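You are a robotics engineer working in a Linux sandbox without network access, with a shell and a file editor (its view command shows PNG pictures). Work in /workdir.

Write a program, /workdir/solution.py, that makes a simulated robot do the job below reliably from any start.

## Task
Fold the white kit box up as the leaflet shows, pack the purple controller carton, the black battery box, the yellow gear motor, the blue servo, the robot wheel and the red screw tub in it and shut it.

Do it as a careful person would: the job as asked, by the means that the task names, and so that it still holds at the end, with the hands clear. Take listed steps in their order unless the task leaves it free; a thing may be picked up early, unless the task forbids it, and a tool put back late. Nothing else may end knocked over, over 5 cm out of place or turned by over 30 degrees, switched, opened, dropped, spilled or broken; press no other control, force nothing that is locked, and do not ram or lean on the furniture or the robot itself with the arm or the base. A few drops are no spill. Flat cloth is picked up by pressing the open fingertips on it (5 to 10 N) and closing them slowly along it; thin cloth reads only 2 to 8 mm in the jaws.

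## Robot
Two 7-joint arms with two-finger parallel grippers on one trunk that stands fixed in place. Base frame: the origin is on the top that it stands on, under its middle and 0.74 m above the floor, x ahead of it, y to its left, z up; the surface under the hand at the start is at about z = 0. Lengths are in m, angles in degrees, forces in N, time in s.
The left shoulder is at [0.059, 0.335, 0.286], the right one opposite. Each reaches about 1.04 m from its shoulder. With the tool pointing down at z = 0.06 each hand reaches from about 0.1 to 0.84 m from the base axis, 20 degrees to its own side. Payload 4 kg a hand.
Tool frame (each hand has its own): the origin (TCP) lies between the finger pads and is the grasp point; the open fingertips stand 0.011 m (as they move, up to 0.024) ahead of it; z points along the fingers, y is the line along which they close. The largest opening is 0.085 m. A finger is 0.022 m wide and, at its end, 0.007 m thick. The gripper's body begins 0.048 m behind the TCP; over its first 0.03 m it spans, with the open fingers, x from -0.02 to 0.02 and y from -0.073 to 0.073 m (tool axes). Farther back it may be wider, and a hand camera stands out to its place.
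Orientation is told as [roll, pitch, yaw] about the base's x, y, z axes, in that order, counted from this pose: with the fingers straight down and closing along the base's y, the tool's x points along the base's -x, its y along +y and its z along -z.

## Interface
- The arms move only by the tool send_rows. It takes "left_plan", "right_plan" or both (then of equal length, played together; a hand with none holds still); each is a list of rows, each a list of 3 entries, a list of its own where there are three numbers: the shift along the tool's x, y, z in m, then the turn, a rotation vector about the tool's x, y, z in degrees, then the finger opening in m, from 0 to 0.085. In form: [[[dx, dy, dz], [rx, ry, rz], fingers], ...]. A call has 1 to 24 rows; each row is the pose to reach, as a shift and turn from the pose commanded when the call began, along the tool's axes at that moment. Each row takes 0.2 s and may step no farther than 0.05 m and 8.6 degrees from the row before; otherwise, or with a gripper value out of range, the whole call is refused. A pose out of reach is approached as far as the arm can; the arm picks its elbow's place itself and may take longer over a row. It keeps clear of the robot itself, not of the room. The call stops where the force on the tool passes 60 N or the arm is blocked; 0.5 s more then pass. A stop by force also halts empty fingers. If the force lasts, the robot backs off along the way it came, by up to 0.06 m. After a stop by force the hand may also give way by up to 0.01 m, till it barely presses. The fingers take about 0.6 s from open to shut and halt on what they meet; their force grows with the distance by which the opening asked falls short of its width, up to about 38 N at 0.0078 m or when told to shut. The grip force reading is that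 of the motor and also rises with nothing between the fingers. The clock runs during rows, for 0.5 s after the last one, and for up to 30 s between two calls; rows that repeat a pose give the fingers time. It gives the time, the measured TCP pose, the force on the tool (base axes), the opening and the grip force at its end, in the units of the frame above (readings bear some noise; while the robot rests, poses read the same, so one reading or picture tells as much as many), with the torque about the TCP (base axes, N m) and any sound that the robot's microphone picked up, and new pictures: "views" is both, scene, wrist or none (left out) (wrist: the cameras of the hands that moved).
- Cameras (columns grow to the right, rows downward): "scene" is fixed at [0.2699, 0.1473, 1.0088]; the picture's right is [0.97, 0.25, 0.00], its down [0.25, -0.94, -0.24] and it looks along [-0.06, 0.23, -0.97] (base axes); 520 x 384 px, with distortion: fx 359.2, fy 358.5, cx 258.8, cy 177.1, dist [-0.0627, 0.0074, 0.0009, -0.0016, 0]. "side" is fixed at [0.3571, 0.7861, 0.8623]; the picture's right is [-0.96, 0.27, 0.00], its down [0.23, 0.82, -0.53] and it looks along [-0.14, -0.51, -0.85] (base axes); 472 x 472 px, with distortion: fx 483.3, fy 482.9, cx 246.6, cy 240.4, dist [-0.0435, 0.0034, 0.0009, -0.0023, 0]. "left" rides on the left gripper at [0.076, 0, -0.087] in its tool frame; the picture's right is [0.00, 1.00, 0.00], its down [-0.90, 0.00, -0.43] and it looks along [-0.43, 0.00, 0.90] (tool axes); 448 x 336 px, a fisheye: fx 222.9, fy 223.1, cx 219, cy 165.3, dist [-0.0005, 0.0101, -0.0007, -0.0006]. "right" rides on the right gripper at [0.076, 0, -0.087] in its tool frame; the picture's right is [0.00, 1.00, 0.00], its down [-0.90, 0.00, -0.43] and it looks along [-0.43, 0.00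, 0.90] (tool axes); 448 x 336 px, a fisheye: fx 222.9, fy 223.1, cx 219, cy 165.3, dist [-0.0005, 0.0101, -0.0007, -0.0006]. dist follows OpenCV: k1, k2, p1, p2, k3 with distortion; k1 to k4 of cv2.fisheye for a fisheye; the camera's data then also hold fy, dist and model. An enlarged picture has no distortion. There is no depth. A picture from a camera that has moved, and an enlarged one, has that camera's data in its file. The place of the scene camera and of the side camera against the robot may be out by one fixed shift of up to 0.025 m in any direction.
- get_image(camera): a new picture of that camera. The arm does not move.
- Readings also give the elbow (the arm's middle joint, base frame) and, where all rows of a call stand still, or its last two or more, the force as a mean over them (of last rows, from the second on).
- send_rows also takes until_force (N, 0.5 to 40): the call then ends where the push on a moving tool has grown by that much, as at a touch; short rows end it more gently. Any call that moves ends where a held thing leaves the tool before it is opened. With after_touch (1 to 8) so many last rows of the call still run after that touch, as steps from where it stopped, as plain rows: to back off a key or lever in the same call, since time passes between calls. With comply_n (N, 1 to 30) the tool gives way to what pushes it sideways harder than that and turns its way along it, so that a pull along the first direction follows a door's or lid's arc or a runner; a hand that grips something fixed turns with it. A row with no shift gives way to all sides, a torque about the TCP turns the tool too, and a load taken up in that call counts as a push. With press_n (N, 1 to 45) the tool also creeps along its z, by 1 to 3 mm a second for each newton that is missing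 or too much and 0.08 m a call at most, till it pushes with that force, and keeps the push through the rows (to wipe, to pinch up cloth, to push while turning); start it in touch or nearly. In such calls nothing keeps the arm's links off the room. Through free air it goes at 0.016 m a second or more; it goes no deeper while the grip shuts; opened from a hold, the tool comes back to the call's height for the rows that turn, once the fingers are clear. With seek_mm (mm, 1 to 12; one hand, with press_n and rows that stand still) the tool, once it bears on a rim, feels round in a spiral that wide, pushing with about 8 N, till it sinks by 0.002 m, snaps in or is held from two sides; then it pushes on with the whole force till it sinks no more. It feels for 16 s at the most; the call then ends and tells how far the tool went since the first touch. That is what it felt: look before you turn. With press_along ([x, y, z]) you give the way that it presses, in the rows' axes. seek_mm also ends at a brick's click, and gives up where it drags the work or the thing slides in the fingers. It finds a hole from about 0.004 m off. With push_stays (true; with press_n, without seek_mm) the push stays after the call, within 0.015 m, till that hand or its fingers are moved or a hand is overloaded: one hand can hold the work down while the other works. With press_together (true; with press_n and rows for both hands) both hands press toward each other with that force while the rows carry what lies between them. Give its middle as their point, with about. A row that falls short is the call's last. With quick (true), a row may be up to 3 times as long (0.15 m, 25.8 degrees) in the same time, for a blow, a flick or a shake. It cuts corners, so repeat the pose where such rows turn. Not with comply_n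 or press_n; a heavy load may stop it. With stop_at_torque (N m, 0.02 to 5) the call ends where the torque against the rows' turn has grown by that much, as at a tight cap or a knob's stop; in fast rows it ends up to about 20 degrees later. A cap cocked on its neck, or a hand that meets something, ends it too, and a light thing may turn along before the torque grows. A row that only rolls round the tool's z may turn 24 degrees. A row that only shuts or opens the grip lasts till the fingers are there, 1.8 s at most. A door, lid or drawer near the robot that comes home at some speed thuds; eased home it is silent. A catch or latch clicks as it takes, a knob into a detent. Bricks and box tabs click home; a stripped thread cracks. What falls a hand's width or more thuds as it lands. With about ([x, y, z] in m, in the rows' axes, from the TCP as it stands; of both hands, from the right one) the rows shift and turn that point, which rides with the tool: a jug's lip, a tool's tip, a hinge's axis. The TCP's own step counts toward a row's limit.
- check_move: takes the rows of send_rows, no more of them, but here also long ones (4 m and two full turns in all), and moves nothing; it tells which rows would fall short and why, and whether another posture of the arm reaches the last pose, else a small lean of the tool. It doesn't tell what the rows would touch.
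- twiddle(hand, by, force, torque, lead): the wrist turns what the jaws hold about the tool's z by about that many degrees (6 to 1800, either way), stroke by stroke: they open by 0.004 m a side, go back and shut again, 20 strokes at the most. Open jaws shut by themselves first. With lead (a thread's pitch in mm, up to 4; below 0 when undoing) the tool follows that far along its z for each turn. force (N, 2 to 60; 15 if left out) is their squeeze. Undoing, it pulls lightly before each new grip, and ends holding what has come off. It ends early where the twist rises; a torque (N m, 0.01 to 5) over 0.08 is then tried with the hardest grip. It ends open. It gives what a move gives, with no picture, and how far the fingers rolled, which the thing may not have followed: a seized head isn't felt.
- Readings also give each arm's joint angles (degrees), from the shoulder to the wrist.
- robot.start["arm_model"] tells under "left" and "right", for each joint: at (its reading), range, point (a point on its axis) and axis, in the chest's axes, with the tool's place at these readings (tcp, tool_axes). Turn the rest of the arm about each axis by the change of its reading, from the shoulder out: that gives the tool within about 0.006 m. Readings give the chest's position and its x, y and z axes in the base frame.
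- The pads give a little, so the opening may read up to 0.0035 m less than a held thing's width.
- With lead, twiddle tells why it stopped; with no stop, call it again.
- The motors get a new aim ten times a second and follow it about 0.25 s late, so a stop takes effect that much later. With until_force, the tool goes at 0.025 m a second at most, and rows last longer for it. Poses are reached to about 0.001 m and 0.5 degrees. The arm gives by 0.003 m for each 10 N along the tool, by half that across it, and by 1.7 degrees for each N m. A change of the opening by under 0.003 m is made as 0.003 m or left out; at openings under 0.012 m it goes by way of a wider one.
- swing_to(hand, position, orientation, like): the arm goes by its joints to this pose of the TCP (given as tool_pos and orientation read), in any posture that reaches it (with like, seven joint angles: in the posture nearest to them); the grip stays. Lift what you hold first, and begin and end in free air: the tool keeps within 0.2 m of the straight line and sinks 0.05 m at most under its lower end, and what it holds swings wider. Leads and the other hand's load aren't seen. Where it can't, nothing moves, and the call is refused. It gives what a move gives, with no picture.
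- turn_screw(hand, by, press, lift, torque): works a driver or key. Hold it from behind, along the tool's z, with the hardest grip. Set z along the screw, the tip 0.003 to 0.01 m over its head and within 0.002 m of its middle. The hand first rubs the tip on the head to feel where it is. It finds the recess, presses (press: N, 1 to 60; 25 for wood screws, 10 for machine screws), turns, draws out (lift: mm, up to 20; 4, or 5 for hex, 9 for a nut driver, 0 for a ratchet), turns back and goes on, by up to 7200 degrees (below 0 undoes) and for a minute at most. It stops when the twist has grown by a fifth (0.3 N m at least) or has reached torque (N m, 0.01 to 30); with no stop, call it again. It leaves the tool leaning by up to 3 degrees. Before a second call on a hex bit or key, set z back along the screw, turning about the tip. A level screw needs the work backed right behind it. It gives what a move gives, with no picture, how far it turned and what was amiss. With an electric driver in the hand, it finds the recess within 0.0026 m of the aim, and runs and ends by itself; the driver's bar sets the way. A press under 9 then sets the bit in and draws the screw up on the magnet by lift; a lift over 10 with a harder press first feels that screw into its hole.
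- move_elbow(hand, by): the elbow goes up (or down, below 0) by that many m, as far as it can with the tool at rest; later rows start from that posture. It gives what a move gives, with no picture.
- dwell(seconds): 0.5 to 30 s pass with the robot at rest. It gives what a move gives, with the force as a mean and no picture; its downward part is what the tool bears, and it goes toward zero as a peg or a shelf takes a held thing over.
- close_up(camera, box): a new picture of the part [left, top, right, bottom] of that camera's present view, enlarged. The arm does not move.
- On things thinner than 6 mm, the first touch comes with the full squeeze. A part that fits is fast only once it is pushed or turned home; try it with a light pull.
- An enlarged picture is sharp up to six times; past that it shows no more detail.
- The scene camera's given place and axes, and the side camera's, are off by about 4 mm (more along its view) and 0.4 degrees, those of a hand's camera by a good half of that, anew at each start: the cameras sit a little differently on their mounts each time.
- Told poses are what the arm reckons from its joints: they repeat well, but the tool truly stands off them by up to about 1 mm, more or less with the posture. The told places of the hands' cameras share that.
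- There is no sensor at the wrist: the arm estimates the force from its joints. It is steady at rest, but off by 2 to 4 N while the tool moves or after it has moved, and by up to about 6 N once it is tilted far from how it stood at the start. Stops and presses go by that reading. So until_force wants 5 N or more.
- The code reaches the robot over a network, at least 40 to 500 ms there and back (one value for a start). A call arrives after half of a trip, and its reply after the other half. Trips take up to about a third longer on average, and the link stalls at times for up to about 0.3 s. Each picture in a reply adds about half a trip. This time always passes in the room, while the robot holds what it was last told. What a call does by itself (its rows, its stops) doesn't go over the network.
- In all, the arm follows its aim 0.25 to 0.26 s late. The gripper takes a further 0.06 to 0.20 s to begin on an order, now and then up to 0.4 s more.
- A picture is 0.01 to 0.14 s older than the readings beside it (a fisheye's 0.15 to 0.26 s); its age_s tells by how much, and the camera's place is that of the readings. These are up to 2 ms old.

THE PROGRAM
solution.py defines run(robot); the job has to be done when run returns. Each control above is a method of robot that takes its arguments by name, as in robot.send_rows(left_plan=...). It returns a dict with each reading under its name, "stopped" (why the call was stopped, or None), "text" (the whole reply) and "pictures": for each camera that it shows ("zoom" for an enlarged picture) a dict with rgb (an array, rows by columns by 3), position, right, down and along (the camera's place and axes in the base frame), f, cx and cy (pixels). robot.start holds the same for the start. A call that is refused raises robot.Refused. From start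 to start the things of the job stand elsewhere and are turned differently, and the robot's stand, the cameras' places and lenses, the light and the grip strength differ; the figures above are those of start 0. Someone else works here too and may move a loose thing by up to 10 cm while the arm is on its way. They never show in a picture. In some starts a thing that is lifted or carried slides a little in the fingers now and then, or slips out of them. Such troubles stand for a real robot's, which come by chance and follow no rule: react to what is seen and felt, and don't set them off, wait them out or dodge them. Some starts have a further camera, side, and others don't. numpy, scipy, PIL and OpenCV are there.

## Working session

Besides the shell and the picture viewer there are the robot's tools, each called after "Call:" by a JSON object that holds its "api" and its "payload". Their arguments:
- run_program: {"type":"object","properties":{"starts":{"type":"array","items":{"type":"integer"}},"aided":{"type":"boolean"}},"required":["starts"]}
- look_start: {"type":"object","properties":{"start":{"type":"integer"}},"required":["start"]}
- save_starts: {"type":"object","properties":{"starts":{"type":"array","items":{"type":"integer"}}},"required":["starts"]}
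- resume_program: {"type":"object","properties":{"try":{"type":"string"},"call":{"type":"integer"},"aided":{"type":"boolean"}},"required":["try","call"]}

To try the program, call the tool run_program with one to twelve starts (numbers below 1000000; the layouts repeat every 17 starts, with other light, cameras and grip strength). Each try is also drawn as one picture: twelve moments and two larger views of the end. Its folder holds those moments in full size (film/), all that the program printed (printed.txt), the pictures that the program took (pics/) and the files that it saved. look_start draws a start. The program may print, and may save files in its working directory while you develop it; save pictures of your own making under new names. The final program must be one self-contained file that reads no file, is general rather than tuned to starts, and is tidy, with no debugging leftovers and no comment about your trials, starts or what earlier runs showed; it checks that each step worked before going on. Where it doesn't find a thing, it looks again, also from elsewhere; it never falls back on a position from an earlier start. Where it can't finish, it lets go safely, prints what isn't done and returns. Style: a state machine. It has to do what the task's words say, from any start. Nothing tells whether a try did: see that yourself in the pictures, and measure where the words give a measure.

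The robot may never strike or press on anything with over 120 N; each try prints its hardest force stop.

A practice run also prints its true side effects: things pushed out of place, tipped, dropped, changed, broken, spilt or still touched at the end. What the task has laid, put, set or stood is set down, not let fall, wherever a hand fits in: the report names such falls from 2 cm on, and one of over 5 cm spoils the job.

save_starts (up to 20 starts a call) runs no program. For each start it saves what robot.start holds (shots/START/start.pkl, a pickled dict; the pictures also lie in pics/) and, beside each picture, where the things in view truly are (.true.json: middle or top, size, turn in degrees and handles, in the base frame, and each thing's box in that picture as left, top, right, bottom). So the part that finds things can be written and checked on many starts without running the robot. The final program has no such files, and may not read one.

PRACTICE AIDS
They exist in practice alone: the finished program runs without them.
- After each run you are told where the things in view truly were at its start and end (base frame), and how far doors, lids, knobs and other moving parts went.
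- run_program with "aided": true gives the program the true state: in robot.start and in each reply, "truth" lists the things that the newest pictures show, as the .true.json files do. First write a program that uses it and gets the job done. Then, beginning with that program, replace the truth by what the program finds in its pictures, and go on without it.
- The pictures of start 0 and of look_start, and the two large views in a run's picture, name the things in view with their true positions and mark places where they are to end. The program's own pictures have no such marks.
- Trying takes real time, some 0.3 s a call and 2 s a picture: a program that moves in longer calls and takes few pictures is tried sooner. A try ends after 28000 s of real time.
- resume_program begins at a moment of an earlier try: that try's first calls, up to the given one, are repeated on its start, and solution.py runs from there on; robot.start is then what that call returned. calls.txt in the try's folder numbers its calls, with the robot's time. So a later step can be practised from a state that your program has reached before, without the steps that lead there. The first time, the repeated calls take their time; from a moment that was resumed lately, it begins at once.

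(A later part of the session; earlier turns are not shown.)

View /workdir/v/a.png

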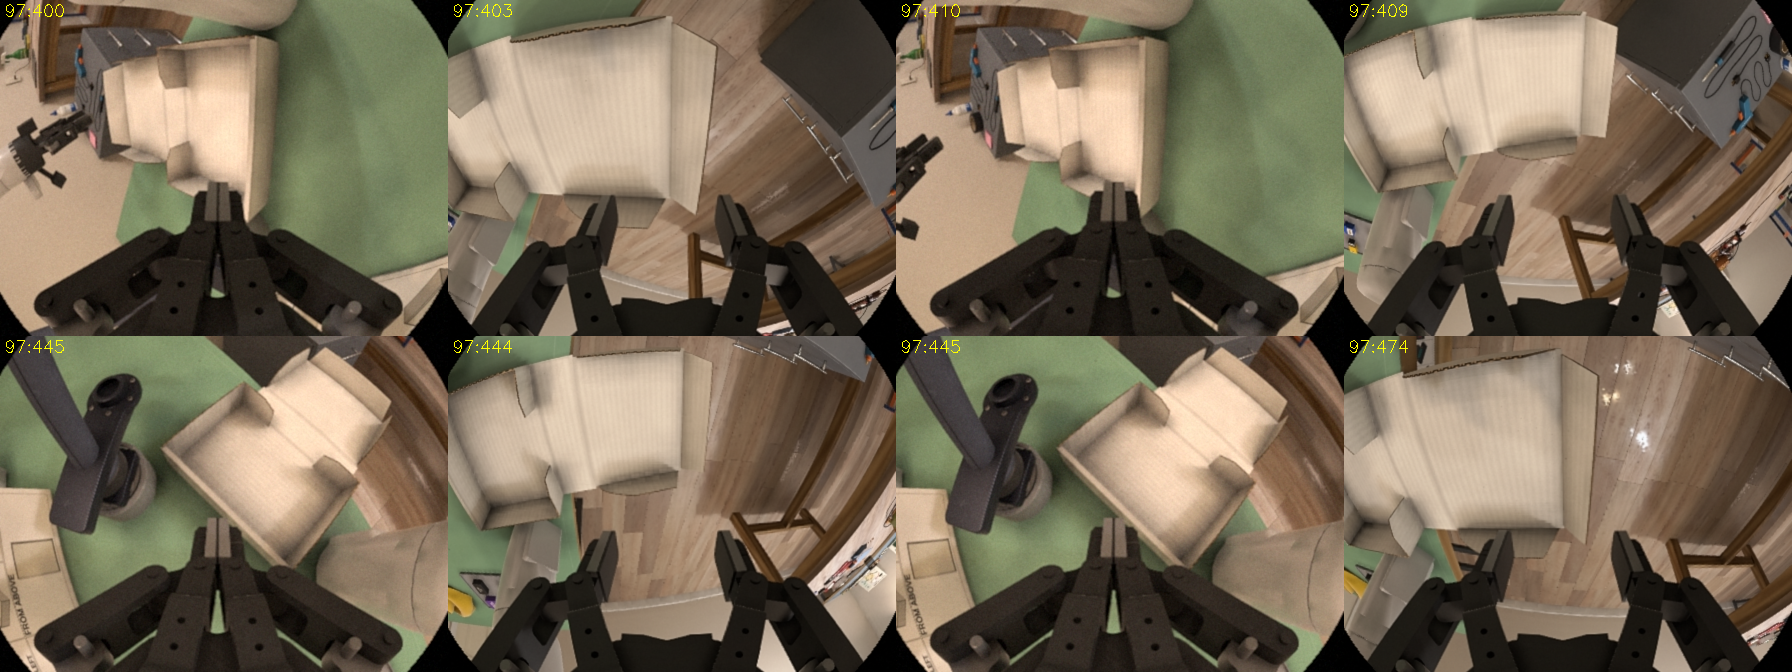

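```bash
cd /workdir && wc -l src/* && cat src/50*.py
```

```text
   199 src/10_geometry.py
   422 src/20_planner.py
   348 src/30_strokes.py
    86 src/33_steps.py
   192 src/35_placing.py
   284 src/37_pictures.py
   151 src/38_tracking.py
   201 src/39_room.py
   172 src/40_motion.py
   498 src/50_job.py
  2553 total
# ---------------------------------------------------------------- the state machine

MOST_TRIES, MOST_SLIDES, MOST_TROUBLES = 5, 7, 14
CLEAR_VOTE, FOLDED_EAR_WIDTH, LEAST_GRIP = 120, 0.0052, 0.009

# A thing in a hand: the tool's lean, the thing's measures as it is held, and where it was taken.
Grip = collections.namedtuple("Grip", "hand lean kind origin")


def item_block(name, frame):
    kind = KINDS[name]
    half, top = vec(kind.length, kind.width, 0) / 2, kind.height + TRAY_FLOOR
    return Post(*frame.origin[:2], half[0], 0, top) if kind.round else Block(frame, -half, half + Z * top)


class Job:
    """Each state is a method that does its part and returns the next state."""

    def __init__(self, robot):
        self.robot, self.planner = robot, Planner(robot.start)
        self.hands = Hands(robot, self.planner)
        self.eyes, self.placer = Eyes(robot, self.hands), Placer(self.planner)
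        self.todo, self.tries = list(itertools.chain(*STAGES)), collections.Counter()
        self.step = self.plan = self.held = self.last_place = self.unchecked = self.pinched = self.overlooked = None
        self.slides, self.troubles, self.sights, self.stowed = 0, 0, [], set()

    def run(self):
        state = self.survey
        while state:
            try:
                state = state()
            except (Trouble, self.robot.Refused) as trouble:
                print(f"{self.step or 'looking round'}: {trouble}")
                self.troubles += 1
                state = self.recover if self.troubles <= MOST_TROUBLES else None
        print("Not done: " + ", ".join(self.todo) if self.todo else "The box is folded, packed and shut.")

    # ---- what the states share

    @property
    def box(self):
        return self.eyes.tracker.box

    @property
    def folds(self):
        return self.eyes.tracker.folds

    def stages(self):
        return [names for names in ([name for name in stage if name in self.todo] for stage in STAGES) if names]

    def bring(self, choices, frame):
        self.hands.bring(choices, frame, standing_blocks(self.box, self.folds))

    def play(self, choice, *parts, **options):
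        """Make a stroke on the box, or some of its parts."""
        self.hands.follow({choice.hand: choice.stroke.placed(self.box).poses(*parts)}, **options)

    def touched(self, shift):
        self.eyes.tracker.loosen(shift, 2.0)
        self.sights = []

    def go_and_see(self, target, distance, hands=HANDS):
        """Take a hand's camera to a new view of a place; gives the pictures, those of the fixed cameras too."""
        choices = []
        for hand in hands:
            blockers = np.r_[POLE_SPHERES, BASE_SPHERES, np.c_[self.hands.spheres(OTHER[hand])[0], ARM_RADII]]
            earlier = [axes for other, axes in self.sights if other == hand or len(hands) > 1]
            options = viewpoints(target, distance, self.hands.aim[hand].width, earlier, blockers)
            options.avoiding(standing_blocks(self.box, self.folds), allowance=-0.02)
            survey = self.planner.survey(hand, options, Frame(), self.hands.joints())
            gaps = gap_between(survey.spheres, self.hands.spheres(OTHER[hand]), ARM_RADII)[:, 0]
            choices += [choice._replace(price=choice.price + 0.008 * (gap < 0.03)) for choice, gap in zip(survey, gaps)]
        choice = max(choices, key=lambda c: merit(c.room, c.price), default=None)
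        if not choice:
            return self.eyes.look(*hands, *self.eyes.fixed)
        self.sights.append((choice.hand, choice.stroke.axes[0]))
        self.bring([choice], Frame())
        return self.eyes.look(choice.hand, *self.eyes.fixed)

    def see_box(self, *hands):
        """Make sure of the box's place, from where the hands are or else from better places.

        A front wall that is folded in but not locked may spring out again at any time."""
        sprung = None
        if "inner wall" in self.todo and self.tries["inner wall"] >= 1:
            sprung = outcomes("inner wall")[1:3] + [{}]
            self.eyes.expect(sprung, CLEAR_VOTE)
        verdict = self.eyes.follow_box(self.eyes.look(*hands, *self.eyes.fixed[:1]), sprung)
        for attempt in range(4):
            if verdict != "lost" and self.eyes.tracker.doubt() < 0.0022:
                return attempt == 0
            verdict = self.eyes.follow_box(self.go_and_see(self.box.origin, 0.4), sprung, 0.16 + 0.2 * attempt)
        if verdict == "lost":
            raise Trouble("the box is not to be found")
        return False

    def still_there(self, planned, *hands):
        """A last look with the hands in place; true if the plan holds."""
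        return self.see_box(*hands) and apart(planned, self.box, FLOOR_CORNERS) < 0.008

    def learn_room(self, views):
        self.planner.things = self.eyes.obstacles(views)
        self.placer.table, self.placer.tray = self.eyes.table, self.eyes.tray

    # ---- the states

    def survey(self):
        """Find everything, and let each hand's camera see the blank from two sides, which shows how it is mounted."""
        eyes = self.eyes
        views = eyes.look(*eyes.fixed, *HANDS)
        for _ in range(2):
            eyes.find_all(views)
            self.learn_room(views)
            left, right = (self.go_and_see(self.box(Y * 0.06), 0.42, (hand,)) for hand in HANDS)
            views += left[:1] + right
        if eyes.follow_box(left[:1] + right, reach=0.3) != "seen":
            raise Trouble("the blank is not to be found")
        along = eyes.table.frame.axes[:, 0] * np.sign((self.box.origin - eyes.tray.origin) @ eyes.table.frame.axes[:, 0])
        views += self.go_and_see(eyes.table.frame.origin + along * (eyes.table.half[0] - 0.25), 0.5)
        self.learn_room(views)
        return self.choose

    def choose(self):
        """Take the roomiest step of those that are due, or make room."""
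        if self.held:
            return self.stow
        if not self.todo:
            return None
        due = self.stages()[0]
        self.step = due[0]
        if any(self.tries[name] >= MOST_TRIES for name in due) or self.slides > MOST_SLIDES:
            return self.give_up
        if self.step in KINDS and self.unseen():
            return self.seek
        for name in set(due) & set(KINDS):
            self.placer.pickers[name] = [hand for hand in HANDS if self.pick_plan(name, hand, GRIP_LEANS)]
        if self.step in KINDS and not any(self.placer.pickers[name] for name in due):
            return self.unblock
        plans = {name: self.placer.plan(Step(name, self.folds), self.box, self.hands.joints()) for name in due}
        plans = {name: plan for name, plan in plans.items() if plan and plan[0] > GOOD_MERIT - 0.006 * self.slides}
        if not plans:
            return self.slide
        self.step = max(plans, key=lambda name: plans[name][0] - 0.01 * self.tries[name])
        self.plan = plans[self.step]
        return self.fetch if self.step in KINDS else self.fold

    def slide(self):
        """Move the box over the table: by a standing wall, or while it is flat with a pressing fingertip."""
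        self.slides += 1
        planned = self.box
        move = self.placer.move(planned, self.folds, self.stages(), self.hands.joints())
        if not move:
            self.placer.ease()
            return self.choose
        frames, choice = move
        if apart(frames[-1], self.placer.goal, FLOOR_CORNERS) > 0.01:
            self.slides -= 0.7
        hand, stroke = choice.hand, choice.stroke
        self.bring([choice], planned)
        if not self.still_there(planned, hand):
            return self.choose
        way = stroke.placed(self.box).poses()
        self.touched(0.004)
        if "wall" in stroke.note:
            self.hands.follow({hand: way[1:] + way[-1:] * 2})
            for frame in (frames[1:][i:i + 12] for i in range(0, len(frames) - 1, 12)):
                self.hands.follow({hand: [stroke.placed(f).poses()[-1]._replace(pace=0.015) for f in frame]})
                self.eyes.tracker.put_box(frame[-1], 0.004)
            self.hands.follow({hand: stroke.placed(frames[-1]).poses()[-2::-1]})
        else:
            self.drag(hand, way, frames[-1].origin)
        self.see_box(hand)
        return self.choose

    def drag(self, hand, way, goal):
        """The fingertip slips on the card, so look how far the card has followed and go on."""
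        pressing, left = way[-1]._replace(load=STEADYING_FORCE), DRAG_SLIP * np.linalg.norm(goal - self.box.origin)
        self.hands.follow({hand: way[1:-1] + [pressing]})
        for _ in range(3):
            rest = goal - self.box.origin
            length = min(np.linalg.norm(rest), left)
            if length < 0.004:
                break
            pressing, left = pressing._replace(position=pressing.position + unit(rest) * length), left - length
            self.hands.follow({hand: [pressing]})
            self.eyes.tracker.put_box(Frame(self.box.origin + unit(rest) * length / DRAG_SLIP, self.box.axes), 0.008)
            self.eyes.follow_box(self.eyes.look(hand, *self.eyes.fixed))
        self.hands.follow({hand: [pressing._replace(position=pressing.position + Z * HOVER, load=0.0, pace=0.02)]})

    def fold(self):
        """One hand presses the card down, where the step needs that, and the other makes the stroke."""
        planned, (_, worker, holder) = self.box, self.plan
        choices = [choice for choice in (worker, holder) if choice]
        self.bring(choices, planned)
        if not self.still_there(planned, *(choice.hand for choice in choices)):
            self.tries[self.step] += 0.5
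            return self.choose
        self.tries[self.step] += 1
        if holder:
            press = holder.stroke.placed(self.box).poses()
            self.hands.follow({holder.hand: press[1:4]})
            self.touched(0.0007)
            verdict = self.eyes.follow_box(self.eyes.look(worker.hand))
            if apart(planned, self.box, FLOOR_CORNERS) > 0.012 or verdict == "lost" and self.tries[self.step] < 2:
                self.hands.follow({holder.hand: press[2::-1]})
                self.touched(0.004)
                self.see_box(*HANDS)
                return self.choose
        self.unchecked, self.pinched, self.hands.clicks = self.step, None, 0
        if self.step in ("inner wall", "lid"):
            return self.shut if self.step == "lid" else self.lock
        if self.step in EARS:
            self.play(worker, "fold")
            self.pinched = self.hands.width(worker.hand)
            self.play(worker, "leave")
        else:
            self.play(worker)
        if holder:
            self.hands.follow({holder.hand: press[-2::-1]})
        return self.check

    def lock(self):
        """While the jaws hold the two walls together, the other hand presses on their top, till both tabs click."""
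        hands, (_, worker, holder) = self.hands, self.plan
        for parts, slack in ((["straddle"], 0.006), (["tuck", "squeeze"], 0.02)):
            self.play(worker, *parts)
            if hands.width(worker.hand) > hands.aim[worker.hand].width + slack:
                raise Trouble("the inner wall has not gone down between the jaws")
        self.play(holder, "cross", "hover")
        for attempt in range(3):
            if attempt:
                self.play(holder, "hover")
                self.play(worker, "release", "squeeze")
            self.play(worker, "ease")
            self.play(holder, "touch")
            self.play(holder, "seat", may_stop=True)
            if hands.clicks >= 2:
                break
        for choice, part in ((worker, "release"), (holder, "touch"), (worker, "leave"), (holder, "leave")):
            self.play(choice, part)
        return self.check

    def shut(self):
        """The front hand lets go of the wall and tucks the flap in, while the rear hand brings the lid down."""
        _, rear, front = self.plan
        for choice, part in ((rear, "lay_over"), (front, "wait"), (rear, "lower"), (front, "push")):
            self.play(choice, part)
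        self.hands.follow({choice.hand: choice.stroke.placed(self.box).poses("guide") for choice in (rear, front)})
        self.play(front, "leave")
        self.play(rear, "press", "leave")
        return self.check

    def check(self):
        """See what the stroke has done to the creases."""
        name, eyes, possible = self.unchecked, self.eyes, outcomes(self.unchecked)
        good = np.array([made(name, {**self.folds, **outcome}) for outcome in possible])
        clicked, verdicts = self.hands.clicks >= 2, set()
        felt = (self.pinched or 0) > FOLDED_EAR_WIDTH if name in EARS else name == "inner wall" and clicked
        self.touched(0.003 if self.plan[2] else 0.008)
        eyes.expect(possible, 1 + 2 * CLEAR_VOTE * felt)
        for attempt in range(4):
            crease = self.box(PANELS[name].crease * (0.5, 0.7, 0))
            views = self.go_and_see(crease, 0.36) if attempt else eyes.look(*HANDS, *eyes.fixed)
            verdict = eyes.follow_box(views, possible, 0.16 + 0.05 * attempt)
            verdicts.add(verdict)
            lead = abs(eyes.votes[good].max() - eyes.votes[~good].max())
            exact = name in EARS + ("inner wall",) or eyes.tracker.doubt(name) < 2.5
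            if verdict != "lost" and lead > CLEAR_VOTE and exact and eyes.tracker.doubt() < 0.0022:
                break
        if "seen" not in verdicts:
            raise Trouble("the box is not to be made out")
        self.unchecked, self.slides = None, 0
        worked = good[eyes.votes.argmax()] if name == "lid" else made(name, self.folds)
        if worked and (name != "inner wall" or clicked or self.tries[name] >= 3):
            self.todo.remove(name)
            eyes.tracker.fasten(LOCKED if name == "inner wall" else {})
        else:
            self.placer.failures[name].append(self.box)
            self.planner.shunned[self.plan[1].hand].append(self.plan[1].joints[0])
            self.hands.set_jaws(self.plan[1].hand, WIDEST)
        return self.choose

    def seek(self):
        """Look for the things that are still to be packed: where they should be, then all over the table.

        One that was set down in the box and is nowhere else is only hidden there."""
        eyes, table = self.eyes, self.eyes.table
        places = [(place, 0.3, 0.24) for place in (self.last_place, eyes.tray.origin, self.box.origin) if place is not None]
        places += [(table.frame(X * share * table.half[0]), 0.45, 2.0) for share in (0, 0.6, -0.6)]
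        for target, distance, reach in places:
            if self.unseen():
                views = self.go_and_see(target, distance)
                for name in self.unseen():
                    if eyes.find_item(name, views, target, reach):
                        self.take_stock(name)
        for name in self.unseen():
            self.tries[name] += 2
            if name in self.stowed:
                self.stowed.remove(name)
                self.todo.remove(name)
        return self.choose if set(self.todo) & set(KINDS) else self.count

    def unseen(self):
        return [name for name in KINDS if name in self.todo and name not in self.eyes.items]

    def other_things(self, name):
        places = {**self.eyes.items, **{other: self.box @ slot_of(KINDS[other]) for other in set(KINDS) - set(self.todo)}}
        return [item_block(other, frame) for other, frame in places.items() if other != name]

    def pick_plan(self, name, hand, leans, by_its_ends=False):
        item, options = self.eyes.items[name], pick_strokes(KINDS[name], leans, by_its_ends)
        obstacles = self.other_things(name) + standing_blocks(self.box, self.folds)
        options.room = np.minimum(options.room, 2 * clearance(obstacles, item(options.spheres), HAND_RADII).min(1) + 0.012)
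        return self.planner.without("tray").alone(options, item, self.hands.joints(), (hand,))

    def place_plan(self, grip, joints):
        options = stowing_strokes(grip.kind, (grip.lean,), self.folds)
        return self.planner.alone(options, self.box, {grip.hand: joints}, (grip.hand,))

    def fetch(self):
        """Take the next thing up, in a way in which it can be put into the box."""
        pairs = []
        for hand, lean in itertools.product(self.placer.pickers[self.step], GRIP_LEANS):
            pick = self.pick_plan(self.step, hand, (lean,))
            place = pick and self.place_plan(Grip(hand, lean, KINDS[self.step], None), pick.joints[-1])
            if place:
                pairs.append((merit(min(pick.room, place.room), pick.price + place.price), pick))
        if not pairs:
            return self.slide
        return self.stow if self.take(max(pairs, key=lambda pair: pair[0])[1]) else self.choose

    def unblock(self):
        """No finger gets down beside the things that are left: take one by its ends and set it apart."""
        for name, hand in itertools.product(self.stages()[0], HANDS):
            pick = self.pick_plan(name, hand, GRIP_LEANS, by_its_ends=True)
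            if pick:
                self.step = name
                return self.put_back if self.take(pick) else self.choose
        self.tries[self.step] += 1
        del self.eyes.items[self.step]
        return self.slide

    def take(self, pick):
        """Take a thing up, with a look from above and one from close by, since it may be moved; true if it is held."""
        name, eyes, hands, hand = self.step, self.eyes, self.hands, pick.hand
        kind, planned = KINDS[name], eyes.items.pop(name)
        self.last_place = planned.origin
        self.tries[name] += 0.5
        self.bring([pick], planned)
        seen = eyes.find_item(name, eyes.look(hand), planned.origin, 0.14)
        if not seen and self.overlooked != name:
            self.overlooked = name
            return False
        found, self.overlooked = eyes.items.setdefault(name, planned), None
        item = Frame(found.origin, planned.axes @ turn(Z, 0.0 if kind.round else wrap(found.yaw - planned.yaw, 180)))
        if apart(planned, item, np.r_[[X, -X]] * kind.length / 2) > min(0.6 * pick.room, 0.02):
            return False
        way = pick.stroke.placed(item).poses()
        hands.follow({hand: way[:2]})
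        eyes.find_item(name, eyes.look(hand), item.origin, 0.14)
        moved = np.linalg.norm(eyes.items.pop(name).origin - item.origin) > 0.008 and self.tries[name] < 2.5
        if not moved and hands.feel_down(hand, way[2]) < 0.006:
            hands.follow({hand: way[3:]})
            hands.set_jaws(hand, 0.0)
            if LEAST_GRIP < hands.width(hand) < way[2].width - 0.002:
                facing = Frame(item.origin, turn(Z, pick.stroke.note["yaw"]) @ item.axes)
                self.held = Grip(hand, pick.stroke.note["lean"], kind._replace(width=hands.width(hand)), facing)
                hands.shift(hand, Z * HOVER, 0.02)
                return True
        hands.set_jaws(hand, way[0].width)
        hands.follow({hand: way[:1]})
        return False

    def holding(self):
        """Whether the thing is still between the fingers; if not, it should lie about under them."""
        hand = self.held.hand
        self.last_place = self.hands.pose(hand).position * (1, 1, 0)
        if self.hands.width(hand) < LEAST_GRIP:
            self.held = None
        return bool(self.held)

    def set_down(self, way):
        """Lower the held thing till it stands and let it go; False, with it still held, if it met something high up."""
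        hand, hands = self.held.hand, self.hands
        hands.follow({hand: way[:2]})
        stands = hands.feel_down(hand, way[2]) < 0.028 and self.holding()
        if stands:
            self.held = None
            hands.set_jaws(hand, hands.width(hand) + 0.008)
        hands.follow({hand: [way[-1]._replace(width=hands.aim[hand].width)]})
        return stands

    def stow(self):
        """Set the held thing down in its place in the box, and see that it stands there."""
        name, planned, grip = self.step, self.box, self.held
        if not self.holding():
            return self.choose
        place = self.place_plan(grip, self.hands.joints()[grip.hand])
        if not place or self.tries[name] > MOST_TRIES:
            return self.put_back
        self.bring([place], planned)
        if not self.holding() or not self.still_there(planned, grip.hand):
            return self.choose
        done = self.set_down(place.stroke.placed(self.box).poses())
        self.touched(0.0007 if done else 0.004)
        if not done:
            self.tries[name] += 1
            return self.choose
        self.eyes.items[name], self.slides = self.box @ slot_of(grip.kind), 0
        self.eyes.find_item(name, self.eyes.look(grip.hand), self.last_place, 0.12)
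        self.take_stock(name)
        return self.choose if set(self.todo) & set(KINDS) else self.count

    def take_stock(self, name):
        self.stowed.discard(name)
        if self.packed(name):
            self.stowed.add(name)
            self.todo.remove(name)

    def inside(self, name):
        return (np.abs(self.box.local(self.eyes.items[name].origin)[:2]) < (HALF_X - 0.01, HALF_Y - 0.01)).all()

    def packed(self, name):
        """Whether a thing lies in the box, and either in its own place or where it is better left."""
        kind, item = KINDS[name], self.eyes.items[name]
        if not self.inside(name):
            return False
        askew = not kind.round and abs(wrap(item.yaw - self.box.yaw - 90, 180)) > 20
        placed = not askew and np.linalg.norm(item.origin - self.box((*kind.slot, 0))) < 0.01
        return placed or self.tries[name] > 1.5 or not any(self.pick_plan(name, hand, GRIP_LEANS) for hand in HANDS)

    def put_back(self):
        """Set the held thing down where the tray has most room."""
        grip, others = self.held, self.other_things(self.step)
        spots = self.eyes.tray([(x, y, 0) for x in np.linspace(-0.05, 0.05, 5) for y in np.linspace(-0.08, 0.08, 7)])
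        room = np.minimum(clearance(others, spots[:, None]), 0.06) - 0.05 * np.linalg.norm(spots - grip.origin.origin, axis=1)
        options = place_strokes(grip.kind, (grip.lean,), Frame(Z * TRAY_FLOOR))
        for spot in [*spots[np.argsort(-room)[:4]], grip.origin.origin]:
            frame = Frame(spot, grip.origin.axes)
            choice = self.planner.without("tray").alone(options, frame, self.hands.joints(), (grip.hand,))
            if choice:
                self.bring([choice], frame)
                if self.set_down(choice.stroke.placed(frame).poses()) or not self.held:
                    return self.choose
        raise Trouble("there is no place to set the thing down")

    def count(self):
        """See all six things in the box before it is shut."""
        missing = [name for name in KINDS if name in self.stowed]
        for _ in range(3):
            if missing:
                views = self.go_and_see(self.box.origin, 0.3)
                self.eyes.follow_box(views)
                missing = [name for name in missing
                           if not (self.eyes.find_item(name, views[:1], self.box.origin, 0.11) and self.inside(name))]
        for name in missing:
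            self.eyes.items.pop(name, None)
            self.tries[name] += 1
        self.todo += missing
        return self.choose

    def recover(self):
        """Let go of the card, lift the hands clear and see how things stand."""
        if self.troubles == MOST_TROUBLES:
            return self.give_up
        for hand in sorted(HANDS, key=lambda hand: self.hands.push(hand)[2], reverse=True):
            self.lift(hand)
        if not self.step:
            return self.survey
        if self.unchecked:
            return self.check
        self.touched(0.004)
        self.see_box(*HANDS)
        return self.choose

    def lift(self, hand):
        """Open the jaws a little, unless they hold a thing to pack, and draw the hand off the card."""
        hands, aim = self.hands, self.hands.aim[hand]
        if not (self.held and self.held.hand == hand):
            hands.set_jaws(hand, min(hands.width(hand) + 0.02, WIDEST))
        if aim.position[2] < HOVER + 0.04:
            way = 2 * Z - aim.axes[:, 2]
            hands.shift(hand, way / way[2] * (HOVER + 0.05 - aim.position[2]), EASY, may_stop=True)
        elif clearance(standing_blocks(self.box, {**self.folds, "back wall": 60}), aim.position[None]) < 0.1:
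            hands.shift(hand, -0.04 * aim.axes[:, 2], EASY, may_stop=True)

    def give_up(self):
        """Set down what is held, right where it is, and lift the hands clear."""
        if self.held:
            hand, aim, self.held = self.held.hand, self.hands.aim[self.held.hand], None
            self.hands.feel_down(hand, aim._replace(position=aim.position * (1, 1, 0) + Z * 0.025, pace=0.02))
        for hand in HANDS:
            self.lift(hand)
        return None


def run(robot):
    Job(robot).run()
```

```bash
cd /workdir && cat src/40*.py src/35*.py src/33*.py
```

```text
# ---------------------------------------------------------------- moving the hands

MOST_ROWS, ROW_TURN, TOUCH_FORCE = 24, 8.0, 12


def between(a, b, share):
    twist = Rotation.from_matrix(a.axes.T @ b.axes).as_rotvec()
    return Pose(a.position + (b.position - a.position) * share, a.axes @ Rotation.from_rotvec(twist * share).as_matrix(),
                a.width + (b.width - a.width) * share, b.pace)


def rows_needed(a, b):
    twist = np.degrees(Rotation.from_matrix(a.axes.T @ b.axes).magnitude())
    way = np.linalg.norm(b.position - a.position) + abs(b.width - a.width) / 2
    return max(1, int(np.ceil(max(way / b.pace, twist / ROW_TURN) - 1e-6)))


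class Hands:
    """Both arms: what they read, what they were last told, and how they get about."""

    def __init__(self, robot, planner):
        self.robot, self.planner = robot, planner
        self.reading, self.aim, self.clicks = dict(robot.start), {}, 0
        for hand in HANDS:
            self.aim[hand] = self.pose(hand)

    def note(self, reply):
        self.reading.update(reply)
        self.clicks += str(reply.get("heard", "")).count("click")
        return reply

    def pose(self, hand):
        axes = Rotation.from_euler("xyz", self.reading[hand + "_orientation"], degrees=True).as_matrix() @ TOOL_DOWN
        return Pose(np.array(self.reading[hand + "_tool_pos"]), axes, np.clip(self.width(hand), 0, WIDEST))

    def width(self, hand):
        return self.reading[hand + "_width"]

    def force(self, hand):
        return np.array(self.reading[hand + "_wrist_force"])

    def joints(self):
        return {hand: np.radians(self.reading[hand + "_joint angles"]) for hand in HANDS}

    def spheres(self, hand):
        return self.planner.arms[hand].spheres(self.joints()[hand][None], self.pose(hand).width)

    def settle(self, hand):
        self.aim[hand] = self.pose(hand)._replace(width=self.aim[hand].width)

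    def follow(self, ways, may_stop=False, **options):
        """Take the hands through their lists of poses together; True unless the robot stopped on the way.

        A stop also ends the other hand's push, so that is taken up again where the way goes on."""
        rows, last = [], {hand: self.aim[hand] for hand in ways}
        for goals in zip(*ways.values()):
            goals = {hand: self.loaded(hand, goal) for hand, goal in zip(ways, goals)}
            count = max(rows_needed(last[hand], goal) for hand, goal in goals.items())
            rows += [{hand: between(last[hand], goal, (i + 1) / count) for hand, goal in goals.items()}
                     for i in range(count)]
            last = goals
        while rows:
            batch = rows[:MOST_ROWS]
            plans = {hand + "_plan": [self.row(self.aim[hand], row[hand]) for row in batch] for hand in ways}
            reply = self.note(self.robot.send_rows(**plans, **options))
            self.aim.update(batch[-1])
            stop, short = reply["stopped"] or "", any("out of reach" in key for key in reply)
            if not stop and not short:
                rows = rows[MOST_ROWS:]
                continue
            idle = {hand: [self.aim[hand]] for hand in HANDS if hand not in ways}
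            for hand in HANDS if stop else ways:
                self.settle(hand)
            if may_stop and not short:
                return False
            if "left the tool" not in stop:
                raise Trouble(stop or "a pose is out of reach")
            self.follow(idle)
            rest = rows[int(re.search(r"row (\d+)", stop).group(1)):] or rows[-1:]
            return self.follow({hand: [row[hand] for row in rest] for hand in ways}, **options)
        return True

    @staticmethod
    def row(origin, pose):
        shift = origin.axes.T @ (pose.position - origin.position)
        twist = Rotation.from_matrix(origin.axes.T @ pose.axes).as_rotvec(degrees=True)
        return [shift.round(5).tolist(), twist.round(3).tolist(), float(np.clip(pose.width, 0, WIDEST))]

    def shift(self, hand, by, pace=FAST, **options):
        aim = self.aim[hand]
        return self.follow({hand: [aim._replace(position=aim.position + by, pace=pace)]}, **options)

    def set_jaws(self, hand, width):
        if abs(width - self.aim[hand].width) > 0.002:
            self.follow({hand: [self.aim[hand]._replace(width=width, pace=FAST)]})

    def feel_down(self, hand, pose):
        """Go down to a pose unless something is in the way; gives the height that was left."""
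        self.follow({hand: [pose]}, may_stop=True, until_force=TOUCH_FORCE)
        return self.aim[hand].position[2] - pose.position[2]

    def give(self, hand):
        return self.planner.arms[hand].give(self.joints()[hand])

    def push(self, hand):
        """The force that the hand puts on things, from how far it stays behind its aim."""
        return np.linalg.solve(self.give(hand), self.aim[hand].position - self.pose(hand).position)

    def loaded(self, hand, pose):
        """The aim at which the hand bears straight down at a pose with its load."""
        return pose._replace(position=pose.position - pose.load * self.give(hand) @ Z, load=0.0) if pose.load else pose

    def swing(self, hand, joints, splits=2):
        """Swing to a posture; where the arm finds no way, take it in halves and at last by rows."""
        position, axes = (a[0] for a in self.planner.arms[hand].forward(joints[None])[:2])
        angles = Rotation.from_matrix(axes @ TOOL_DOWN).as_euler("xyz", degrees=True)
        try:
            reply = self.note(self.robot.swing_to(hand=hand, position=position.tolist(), orientation=angles.tolist(),
                                                  like=np.degrees(joints).round(2).tolist()))
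        except self.robot.Refused:
            if not splits:
                self.follow({hand: [Pose(position, axes, self.aim[hand].width, 0.025)]})
                return
            self.swing(hand, (self.joints()[hand] + joints) / 2, splits - 1)
            self.swing(hand, joints, splits - 1)
            return
        self.settle(hand)
        if reply["stopped"]:
            raise Trouble(reply["stopped"])

    def itinerary(self, goals, widths, obstacles, keep_off):
        """Swings, one arm at a time, that end in the goal postures with an idle arm clear of the work."""
        now, idle = self.joints(), [hand for hand in HANDS if hand not in goals]
        in_the_way = [hand for hand in idle if gap_between(self.spheres(hand), keep_off[OTHER[hand]], ARM_RADII) < 0.03]
        rests = {hand: self.planner.rests(hand, now, obstacles, np.r_[self.spheres(OTHER[hand]), keep_off[OTHER[hand]]])
                 for hand in HANDS}
        beginnings = [[]] + [[(hand, rests[hand][rank])] for rank in range(3) for hand in HANDS if rank < len(rests[hand])]
        beginnings += [[(hand, rests[hand][-1]) for hand in order] for order in (HANDS, HANDS[::-1]) if all(rests.values())]
        orders = [first + [(hand, goals[hand]) for hand in order] for first in beginnings for order in itertools.permutations(goals)
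                  if set(in_the_way) <= set(dict(first)) and not (first and first[-1][0] == order[0] and len(goals) > 1)]
        for rounds in (0, 40, 400):
            for order in orders:
                joints, swings = dict(now), []
                for hand, goal in order:
                    other = self.planner.arms[OTHER[hand]].spheres(joints[OTHER[hand]][None], widths[OTHER[hand]])
                    postures = Router(self.planner, hand, joints[hand], goal, widths[hand], obstacles, other).route(rounds)
                    if postures is None:
                        break
                    joints[hand] = goal
                    swings.append((hand, postures))
                else:
                    return swings
        raise Trouble("no free way for the arms")

    def bring(self, choices, frame, obstacles):
        """Take the hands to where their strokes begin."""
        starts = {choice.hand: choice.stroke.placed(frame).poses()[0] for choice in choices}
        goals = {c.hand: self.planner.arms[c.hand].refine(c.joints[0], *starts[c.hand][:2]) for c in choices}
        widths = {hand: max(self.pose(hand).width, starts.get(hand, self.aim[hand]).width) for hand in HANDS}
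        keep_off = {**{hand: self.spheres(hand) for hand in HANDS}, **{choice.hand: choice.spheres for choice in choices}}
        try:
            for hand, postures in self.itinerary(goals, widths, obstacles, keep_off):
                for joints in postures:
                    if np.abs(joints - self.joints()[hand]).max() > 0.03:
                        self.swing(hand, joints)
            self.follow({hand: [pose._replace(pace=FAST)] for hand, pose in starts.items()})
        except Trouble:
            for hand, goal in goals.items():
                self.planner.shunned[hand].append(goal)
            raise




# ---------------------------------------------------------------- where the box should lie

GOOD_MERIT, CARD_MARGIN, MOST_NUDGE = 0.008, 0.007, 0.028
PIXEL, CELL, YAW_STEP = 0.0025, 5, 5.0
SWING_ARM, LONG_CARRY = 0.2, 0.48
LONGEST_DRAG, DRAG_SLIP = 0.1, 1.5


def slide_frames(start, goal, step=0.02):
    """The box's frames on a straight way from start to goal."""
    swing = wrap(goal.yaw - start.yaw)
    count = int(max(np.linalg.norm(goal.origin - start.origin), 0.3 * np.radians(abs(swing))) / step) + 2
    return [Frame.on_table(*(start.origin + share * (goal.origin - start.origin))[:2], start.yaw + share * swing)
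            for share in np.linspace(0, 1, count)]


def frames_along(corners, step):
    return corners[:1] + [frame for a, b in zip(corners, corners[1:]) for frame in slide_frames(a, b, step)[1:]]


class Lattice:
    """Places and turns of the box all over the table, and the shortest free slide to each of them."""

    def __init__(self, box, room, table, rim, may_turn, nudge):
        self.base, self.border = Frame(box.origin, table.frame.axes), int(0.36 / PIXEL)
        self.yaws = box.yaw - self.base.yaw + (np.arange(-200, 201, YAW_STEP) if may_turn else np.zeros(1))
        ends = np.array([[-1], [1]]) * (table.half[:2] - 0.06) - table.frame.local(box.origin)[:2]
        first, last = (np.array([np.minimum(ends[0], 0), np.maximum(ends[1], 0)]) / (CELL * PIXEL)).astype(int)
        self.span, home = CELL * (last - first) + 1, (len(self.yaws) // 2, *-first)
        ticks = [np.arange(CELL * a - self.border, CELL * b + self.border + 1) * PIXEL for a, b in zip(first, last)]
        ground = self.base(np.stack(np.meshgrid(*ticks, [0.006], indexing="ij"), -1))
        self.low, self.footing = clearance(room, ground) + nudge, -table.distance(ground[:, :, 0])
        self.high = np.minimum(self.low, clearance(STAND, ground))
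        self.room = self.room_for(np.r_[rim, RIMS["floor"] + 0.01 * Z], FLOOR_CORNERS)
        passable = self.room >= CARD_MARGIN
        near_home = tuple(slice(max(i - 2, 0), i + 3) for i in home)
        passable[near_home] |= self.room[near_home] >= self.room[home]
        regions = ndimage.label(passable, np.ones((3, 3, 3)))[0]
        self.nodes = np.argwhere(regions == regions[home])
        self.marks = (self.nodes - home) * (SWING_ARM * np.radians(YAW_STEP), CELL * PIXEL, CELL * PIXEL)
        pairs = spatial.cKDTree(self.nodes).query_pairs(1.8, output_type="ndarray").T
        tight = 1 + 150 * np.maximum(0.02 - self.at_nodes(self.room), 0)
        lengths = np.linalg.norm(self.marks[pairs[0]] - self.marks[pairs[1]], axis=1) * tight[pairs].mean(0)
        graph = sparse.coo_matrix((lengths, pairs), (len(self.nodes),) * 2)
        start = np.abs(self.marks).sum(1).argmin()
        self.way, self.before = sparse.csgraph.dijkstra(graph, False, start, True)

    def at_nodes(self, volume):
        return volume[tuple(self.nodes.T)]

    def least_under(self, field, points):
        least = np.ones((len(self.yaws), *(self.span // CELL + 1)))
        points = points[np.unique((points[:, :2] / 0.008).round(), axis=0, return_index=True)[1]]
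        for layer, yaw in zip(least, self.yaws):
            for i, j, _ in (points @ turn(Z, yaw).T / PIXEL).round().astype(int) + self.border:
                np.minimum(layer, field[i:i + self.span[0]:CELL, j:j + self.span[1]:CELL], out=layer)
        return least

    def room_for(self, points, backed):
        """The room round card points, flat ones passing under the robot's feet, and the table left round others."""
        raised = points[:, 2] > 0.006
        return np.minimum.reduce([self.least_under(self.low, points[~raised]), self.least_under(self.high, points[raised]),
                                  self.least_under(self.footing, backed)])

    def frame(self, node):
        return self.base.moved(*self.marks[node, 1:], self.yaws[self.nodes[node, 0]])

    def around(self, frame, radius):
        swing = SWING_ARM * np.radians(wrap(self.yaws[self.nodes[:, 0]] + self.base.yaw - frame.yaw))
        offsets = np.c_[swing, self.marks[:, 1:] - self.base.local(frame.origin)[:2]]
        return np.flatnonzero(np.linalg.norm(offsets, axis=1) < radius)

    def path(self, node):
        """The corners of the slide to a node."""
        chain = [node]
        while self.before[chain[-1]] >= 0:
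            chain.append(self.before[chain[-1]])
        chain, corners = chain[::-1], [0]
        room = self.at_nodes(self.room)[chain]
        while corners[-1] < len(chain) - 1:
            a = corners[-1]
            for b in range(len(chain) - 1, a, -1):
                line = np.linspace(self.nodes[chain[a]], self.nodes[chain[b]], 2 * (b - a) + 1)
                passed = ndimage.map_coordinates(self.room, line.T, order=1, mode="nearest").min()
                if b == a + 1 or (passed > min(room[a:b + 1].min(), 0.02) - 0.002 and abs(line[-1, 0] - line[0, 0]) < 20):
                    corners.append(b)
                    break
        return [self.frame(chain[i]) for i in corners]


class Placer:
    """Judges where on the table the box gives the arms room for what comes next."""

    def __init__(self, planner):
        self.planner, self.table, self.ahead, folds = planner, None, {}, {}
        self.tray, self.goal, self.pickers = None, None, dict.fromkeys(KINDS, HANDS)
        self.failures, self.nudge = collections.defaultdict(list), 0.0
        for name in itertools.chain(*STAGES):
            self.ahead[name] = Step(name, folds)
            folds.update(outcomes(name)[-1])

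    def ease(self):
        """With no other way left, the card may nudge the loose things beside it by a little."""
        self.nudge = min(self.nudge + 0.007, MOST_NUDGE)

    def plan(self, step, box, joints_now=None, rough=False):
        """The hands' parts in a step where the box lies: (merit, worker, holder), or None."""
        sweep = box(step.sweep)
        room = min(clearance(self.planner.room, sweep) + self.nudge, clearance(STAND, sweep[sweep[:, 2] > 0.006]))
        failures = sum(apart(box, other, FLOOR_CORNERS) < 0.02 for other in self.failures[step.name])
        if room < 0.005 or failures > 1 or self.table.distance(box(step.backing)).max() > 0:
            return None
        work, hold = step.rough if rough else (step.work, step.hold)
        if hold:
            plan = self.planner.together(work, hold.over(self.table, box), box, joints_now, 2 if rough else 8)
        else:
            choice = self.planner.alone(work, box, joints_now, self.pickers.get(step.name, HANDS))
            plan = choice and (merit(choice.room, choice.price), choice, None)
        return plan and (min(plan[0], room + 0.002), *plan[1:])

    def prospect(self, box, stages, rough):
        """About how many of the coming steps can be made where the box lies, the roomy ones counting more."""
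        total = 0.0
        for stage in stages:
            plans = [self.plan(self.ahead[name], box, rough=rough) for name in stage]
            merits = np.array([plan[0] for plan in plans if plan and plan[0] > 0])
            total += np.minimum(0.2 + 70 * merits, 0.8 + 12 * merits).sum() * (0.3 if stage[0] in KINDS else 1)
            rough = True
            if len(merits) < len(stage):
                break
        return total

    def goals(self, lattice, stages, toil):
        """Nodes of the lattice at which the job can go on, the best first; the search widens till it finds a good one."""
        fits = [lattice.room_for(self.ahead[name].sweep, self.ahead[name].backing) for name in stages[0]]
        fits = np.clip([lattice.at_nodes(np.minimum(fit, lattice.room)) - 0.004 for fit in fits], 0, 0.012).sum(0)
        rated = {}

        def rate(nodes, count, reach=1.0):
            nodes = np.array([node for node in nodes if fits[node] > 0 and node not in rated], int)
            chance = fits[nodes] * np.exp(-toil[nodes] / reach)
            for node in nodes[np.argsort(self.planner.random.exponential(size=len(nodes)) / chance)[:count]]:
                rated[node] = self.prospect(lattice.frame(node), stages, True)
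            return sorted((node for node in rated if rated[node] > 0), key=lambda node: toil[node] - rated[node])

        if self.goal:
            rate(lattice.around(self.goal, 0.02), 8)
        for count, reach in ((70, 0.3), (140, 0.6), (400, 3.0), (1200, 9.0)):
            best = rate(range(len(fits)), count, reach)
            for rank in (2, 1, 0, 0)[max(3 - len(best), 0):] if best else ():
                best = rate(lattice.around(lattice.frame(best[rank]), 0.035), 8)
            if best and rated[best[0]] > 0.8 - count / 1000:
                break
        return best

    def first_leg(self, frames, grips, joints_now):
        """The part of a slide that one grip can take, if other grips can take the rest: (frames, choice), or None."""
        for count in dict.fromkeys(max(2, round(share * len(frames))) for share in (1, 0.8, 0.6, 0.4, 0.2)):
            part = frames[:count]
            choice = self.planner.alone(grips.carried(part[:-1:2] + part[-1:]), Frame(), joints_now)
            if choice:
                return (part, choice) if count == len(frames) or self.first_leg(frames[count - 1:], grips, None) else None
        return None

    def first_drag(self, frames, joints_now):
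        """The part of a straight slide that one pressing fingertip can take: (frames, choice), or None."""
        for share in (1, 0.7, 0.4):
            part = frames[:max(2, round(share * min(len(frames), LONGEST_DRAG / 0.01 + 1)))]
            overshot = Frame(part[0].origin + DRAG_SLIP * (part[-1].origin - part[0].origin), part[0].axes)
            choice = self.planner.alone(holds(FLOOR_SPOTS, []).carried([part[0], overshot]), Frame(), joints_now)
            if choice:
                return part, choice
        return None

    def move(self, box, folds, stages, joints_now=None):
        """The best slide for the coming steps, as far as one hold can take it: (frames, choice), or None."""
        grips, failed = wall_grips(folds), []
        rim = rim_points(Frame(), {name: angle for name, angle in folds.items() if abs(angle) > 8})
        lattice = Lattice(box, self.planner.room, self.table, rim, grips is not None, self.nudge)
        carry = np.linalg.norm(lattice.marks[:, 1:] - lattice.base.local(self.tray.origin)[:2], axis=1)
        toil = (2 if grips else 5) * lattice.way + 15 * np.maximum(carry - LONG_CARRY, 0)
        for node in self.goals(lattice, stages, toil):
            if len(failed) < 12 and lattice.way[node] > 0 and not any(node in near for near in failed):
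                corners, self.goal = lattice.path(node), lattice.frame(node)
                leg = (self.first_leg(frames_along(corners, 0.02), grips, joints_now) if grips
                       else self.first_drag(frames_along(corners[:2], 0.01), joints_now))
                if leg:
                    return leg
                failed.append(lattice.around(self.goal, 0.03))
        return None


# ---------------------------------------------------------------- the steps of the job

def spots_on(name, xs, ys, price=0.0):
    middle = PANELS[name].outline.mean(0)
    return [(x, y, price + 0.02 * np.hypot(x - middle[0], y - middle[1])) for x in xs for y in ys]


FLOOR_SPOTS = spots_on("floor", (-0.075, -0.03, 0.03, 0.075), (-0.05, 0, 0.05))
BACK_SPOTS = spots_on("back wall", (-0.06, 0, 0.06), (0.105,), 0.004)
LID_SPOTS = spots_on("lid", (-0.075, -0.03, 0.03, 0.075), (0.15, 0.2, 0.25))

# The flat lid passes under the robot's feet, and its flaps must not be folded up round one of them.
OVER_LID = np.array([(x, y, 0.01) for x in (-0.04, 0, 0.04) for y in (0.14, 0.18, 0.22)])

SIDES = ("left side", "right side")
EARS = ("left front ear", "right front ear", "left back ear", "right back ear")
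LID_FLAPS = ("left wing", "right wing", "tuck flap")
STAGES = (SIDES, EARS, ("front wall",), ("inner wall",), LID_FLAPS, ("back wall",), tuple(KINDS), ("lid",))
LOCKED = dict.fromkeys(("wall top", "inner wall", "left front ear", "right front ear"), 90)


def outcomes(step):
    """The creases as a step may leave them; the last is how it should."""
    if step in SIDES:
        ears = [step[:-4] + end for end in ("front ear", "back ear")]
        return [{step: angle, **dict.fromkeys(ears, -38 * (angle > 50))} for angle in (0, 25, 45, 60, 73, 100, 86)]
    if step in ("front wall", "inner wall"):
        angles = {"front wall": ((0, 0, 0), (2, 12, 15), (15, 25, 10), (60, 35, 15), (45, 28, 10)),
                  "inner wall": ((45, 28, 10), (48, 45, 45), (65, 55, 60), (90, 85, 95))}[step]
        return [dict(zip(("front wall", "wall top", "inner wall"), three)) for three in angles]
    if step == "lid":
        angles = ((22, 0, 60), (42, 15, 60), (45, 42, 60), (66, 48, 60), (84, 52, 58), (85, 68, 62), (88, 80, 75), (89, 91, 88))
        return [dict(zip(("back wall", "lid", "tuck flap"), three)) for three in angles]
    angles = {"ear": (-40, -20, 0, 25, 50, 115, 88), "wing": (0, 25, 50, 70, 105, 90), "flap": (0, 25, 40, 85, 65),
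              "wall": (0, 35, 48, 22)}.get(step.split()[-1])
    return [{step: angle} for angle in angles] if angles else [{}]


def made(step, folds):
    """Whether the creases show that a step has worked."""
    if step == "inner wall":
        return folds["front wall"] > 78 and folds["wall top"] + folds["inner wall"] > 150
    if step == "lid":
        return folds["back wall"] > 80 and folds["back wall"] + folds["lid"] > 168
    return folds[step] > {"front wall": 30, "back wall": 12, "tuck flap": 48}.get(step, 62 if step in EARS else 79)


class Step:
    """What a step asks for: the options of the working and the holding hand, and the room that the card sweeps."""

    def __init__(self, name, folds):
        self.name, words = name, name.split()
        if name in KINDS:
            changes = [{"floor": 0}]
            self.work, self.hold = stowing_strokes(KINDS[name], GRIP_LEANS, folds), None
        elif name in EARS:
            changes = [{name: angle} for angle in (-45, 0, 45, 90, 135, 175)]
            self.work = ear_strokes(*words[:2], folds)
            self.hold = holds(FLOOR_SPOTS + BACK_SPOTS, swept_blocks(folds, changes))
        elif name == "front wall":
            changes = [{"front wall": angle, "wall top": bend, "inner wall": 0.4 * bend}
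                       for angle, bend in ((0, 12), (0, 50), (12, 12), (45, 50), (90, 50))]
            self.work, self.hold = curl_strokes(folds), holds(FLOOR_SPOTS, swept_blocks(folds, changes))
        elif name == "inner wall":
            changes = [{"front wall": 90, "wall top": angle, "inner wall": angle} for angle in (20, 45, 65, 90)]
            self.work, self.hold = lock_strokes(folds), seating_holds(swept_blocks(folds, changes))
        elif name == "back wall":
            changes = [{"floor": 0, "back wall": angle, "lid": 5} for angle in (0, 8, 30, 50, 70, 90)]
            self.work, self.hold = raise_strokes(), wall_holds(folds)
        elif name == "lid":
            changes = [{"floor": 0, "back wall": angle, "lid": 5} for angle in (12, 30, 50, 70, 90)]
            self.work, self.hold = shut_strokes(folds), tuck_strokes()
        else:
            changes = [{name: angle} for angle in (20, 55, 90, 135, 172)]
            if name in SIDES:
                changes += [outcomes(name)[-1], {name: 165, words[0] + " front ear": -80, words[0] + " back ear": -80}]
            self.work = flatten_strokes(name, folds)
            self.hold = holds(FLOOR_SPOTS if name in SIDES else LID_SPOTS, swept_blocks(folds, changes))
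        sweep = [rim_points(Frame(), {**folds, **change}, moved_by=change) for change in changes]
        self.sweep = np.concatenate(sweep + [OVER_LID] * (name in LID_FLAPS))
        self.backing = PANELS[name if name in SIDES + LID_FLAPS + ("front wall",) else "floor"].outline
        self.rough = self.work.thinned(16), self.hold and self.hold.thinned(110)
```

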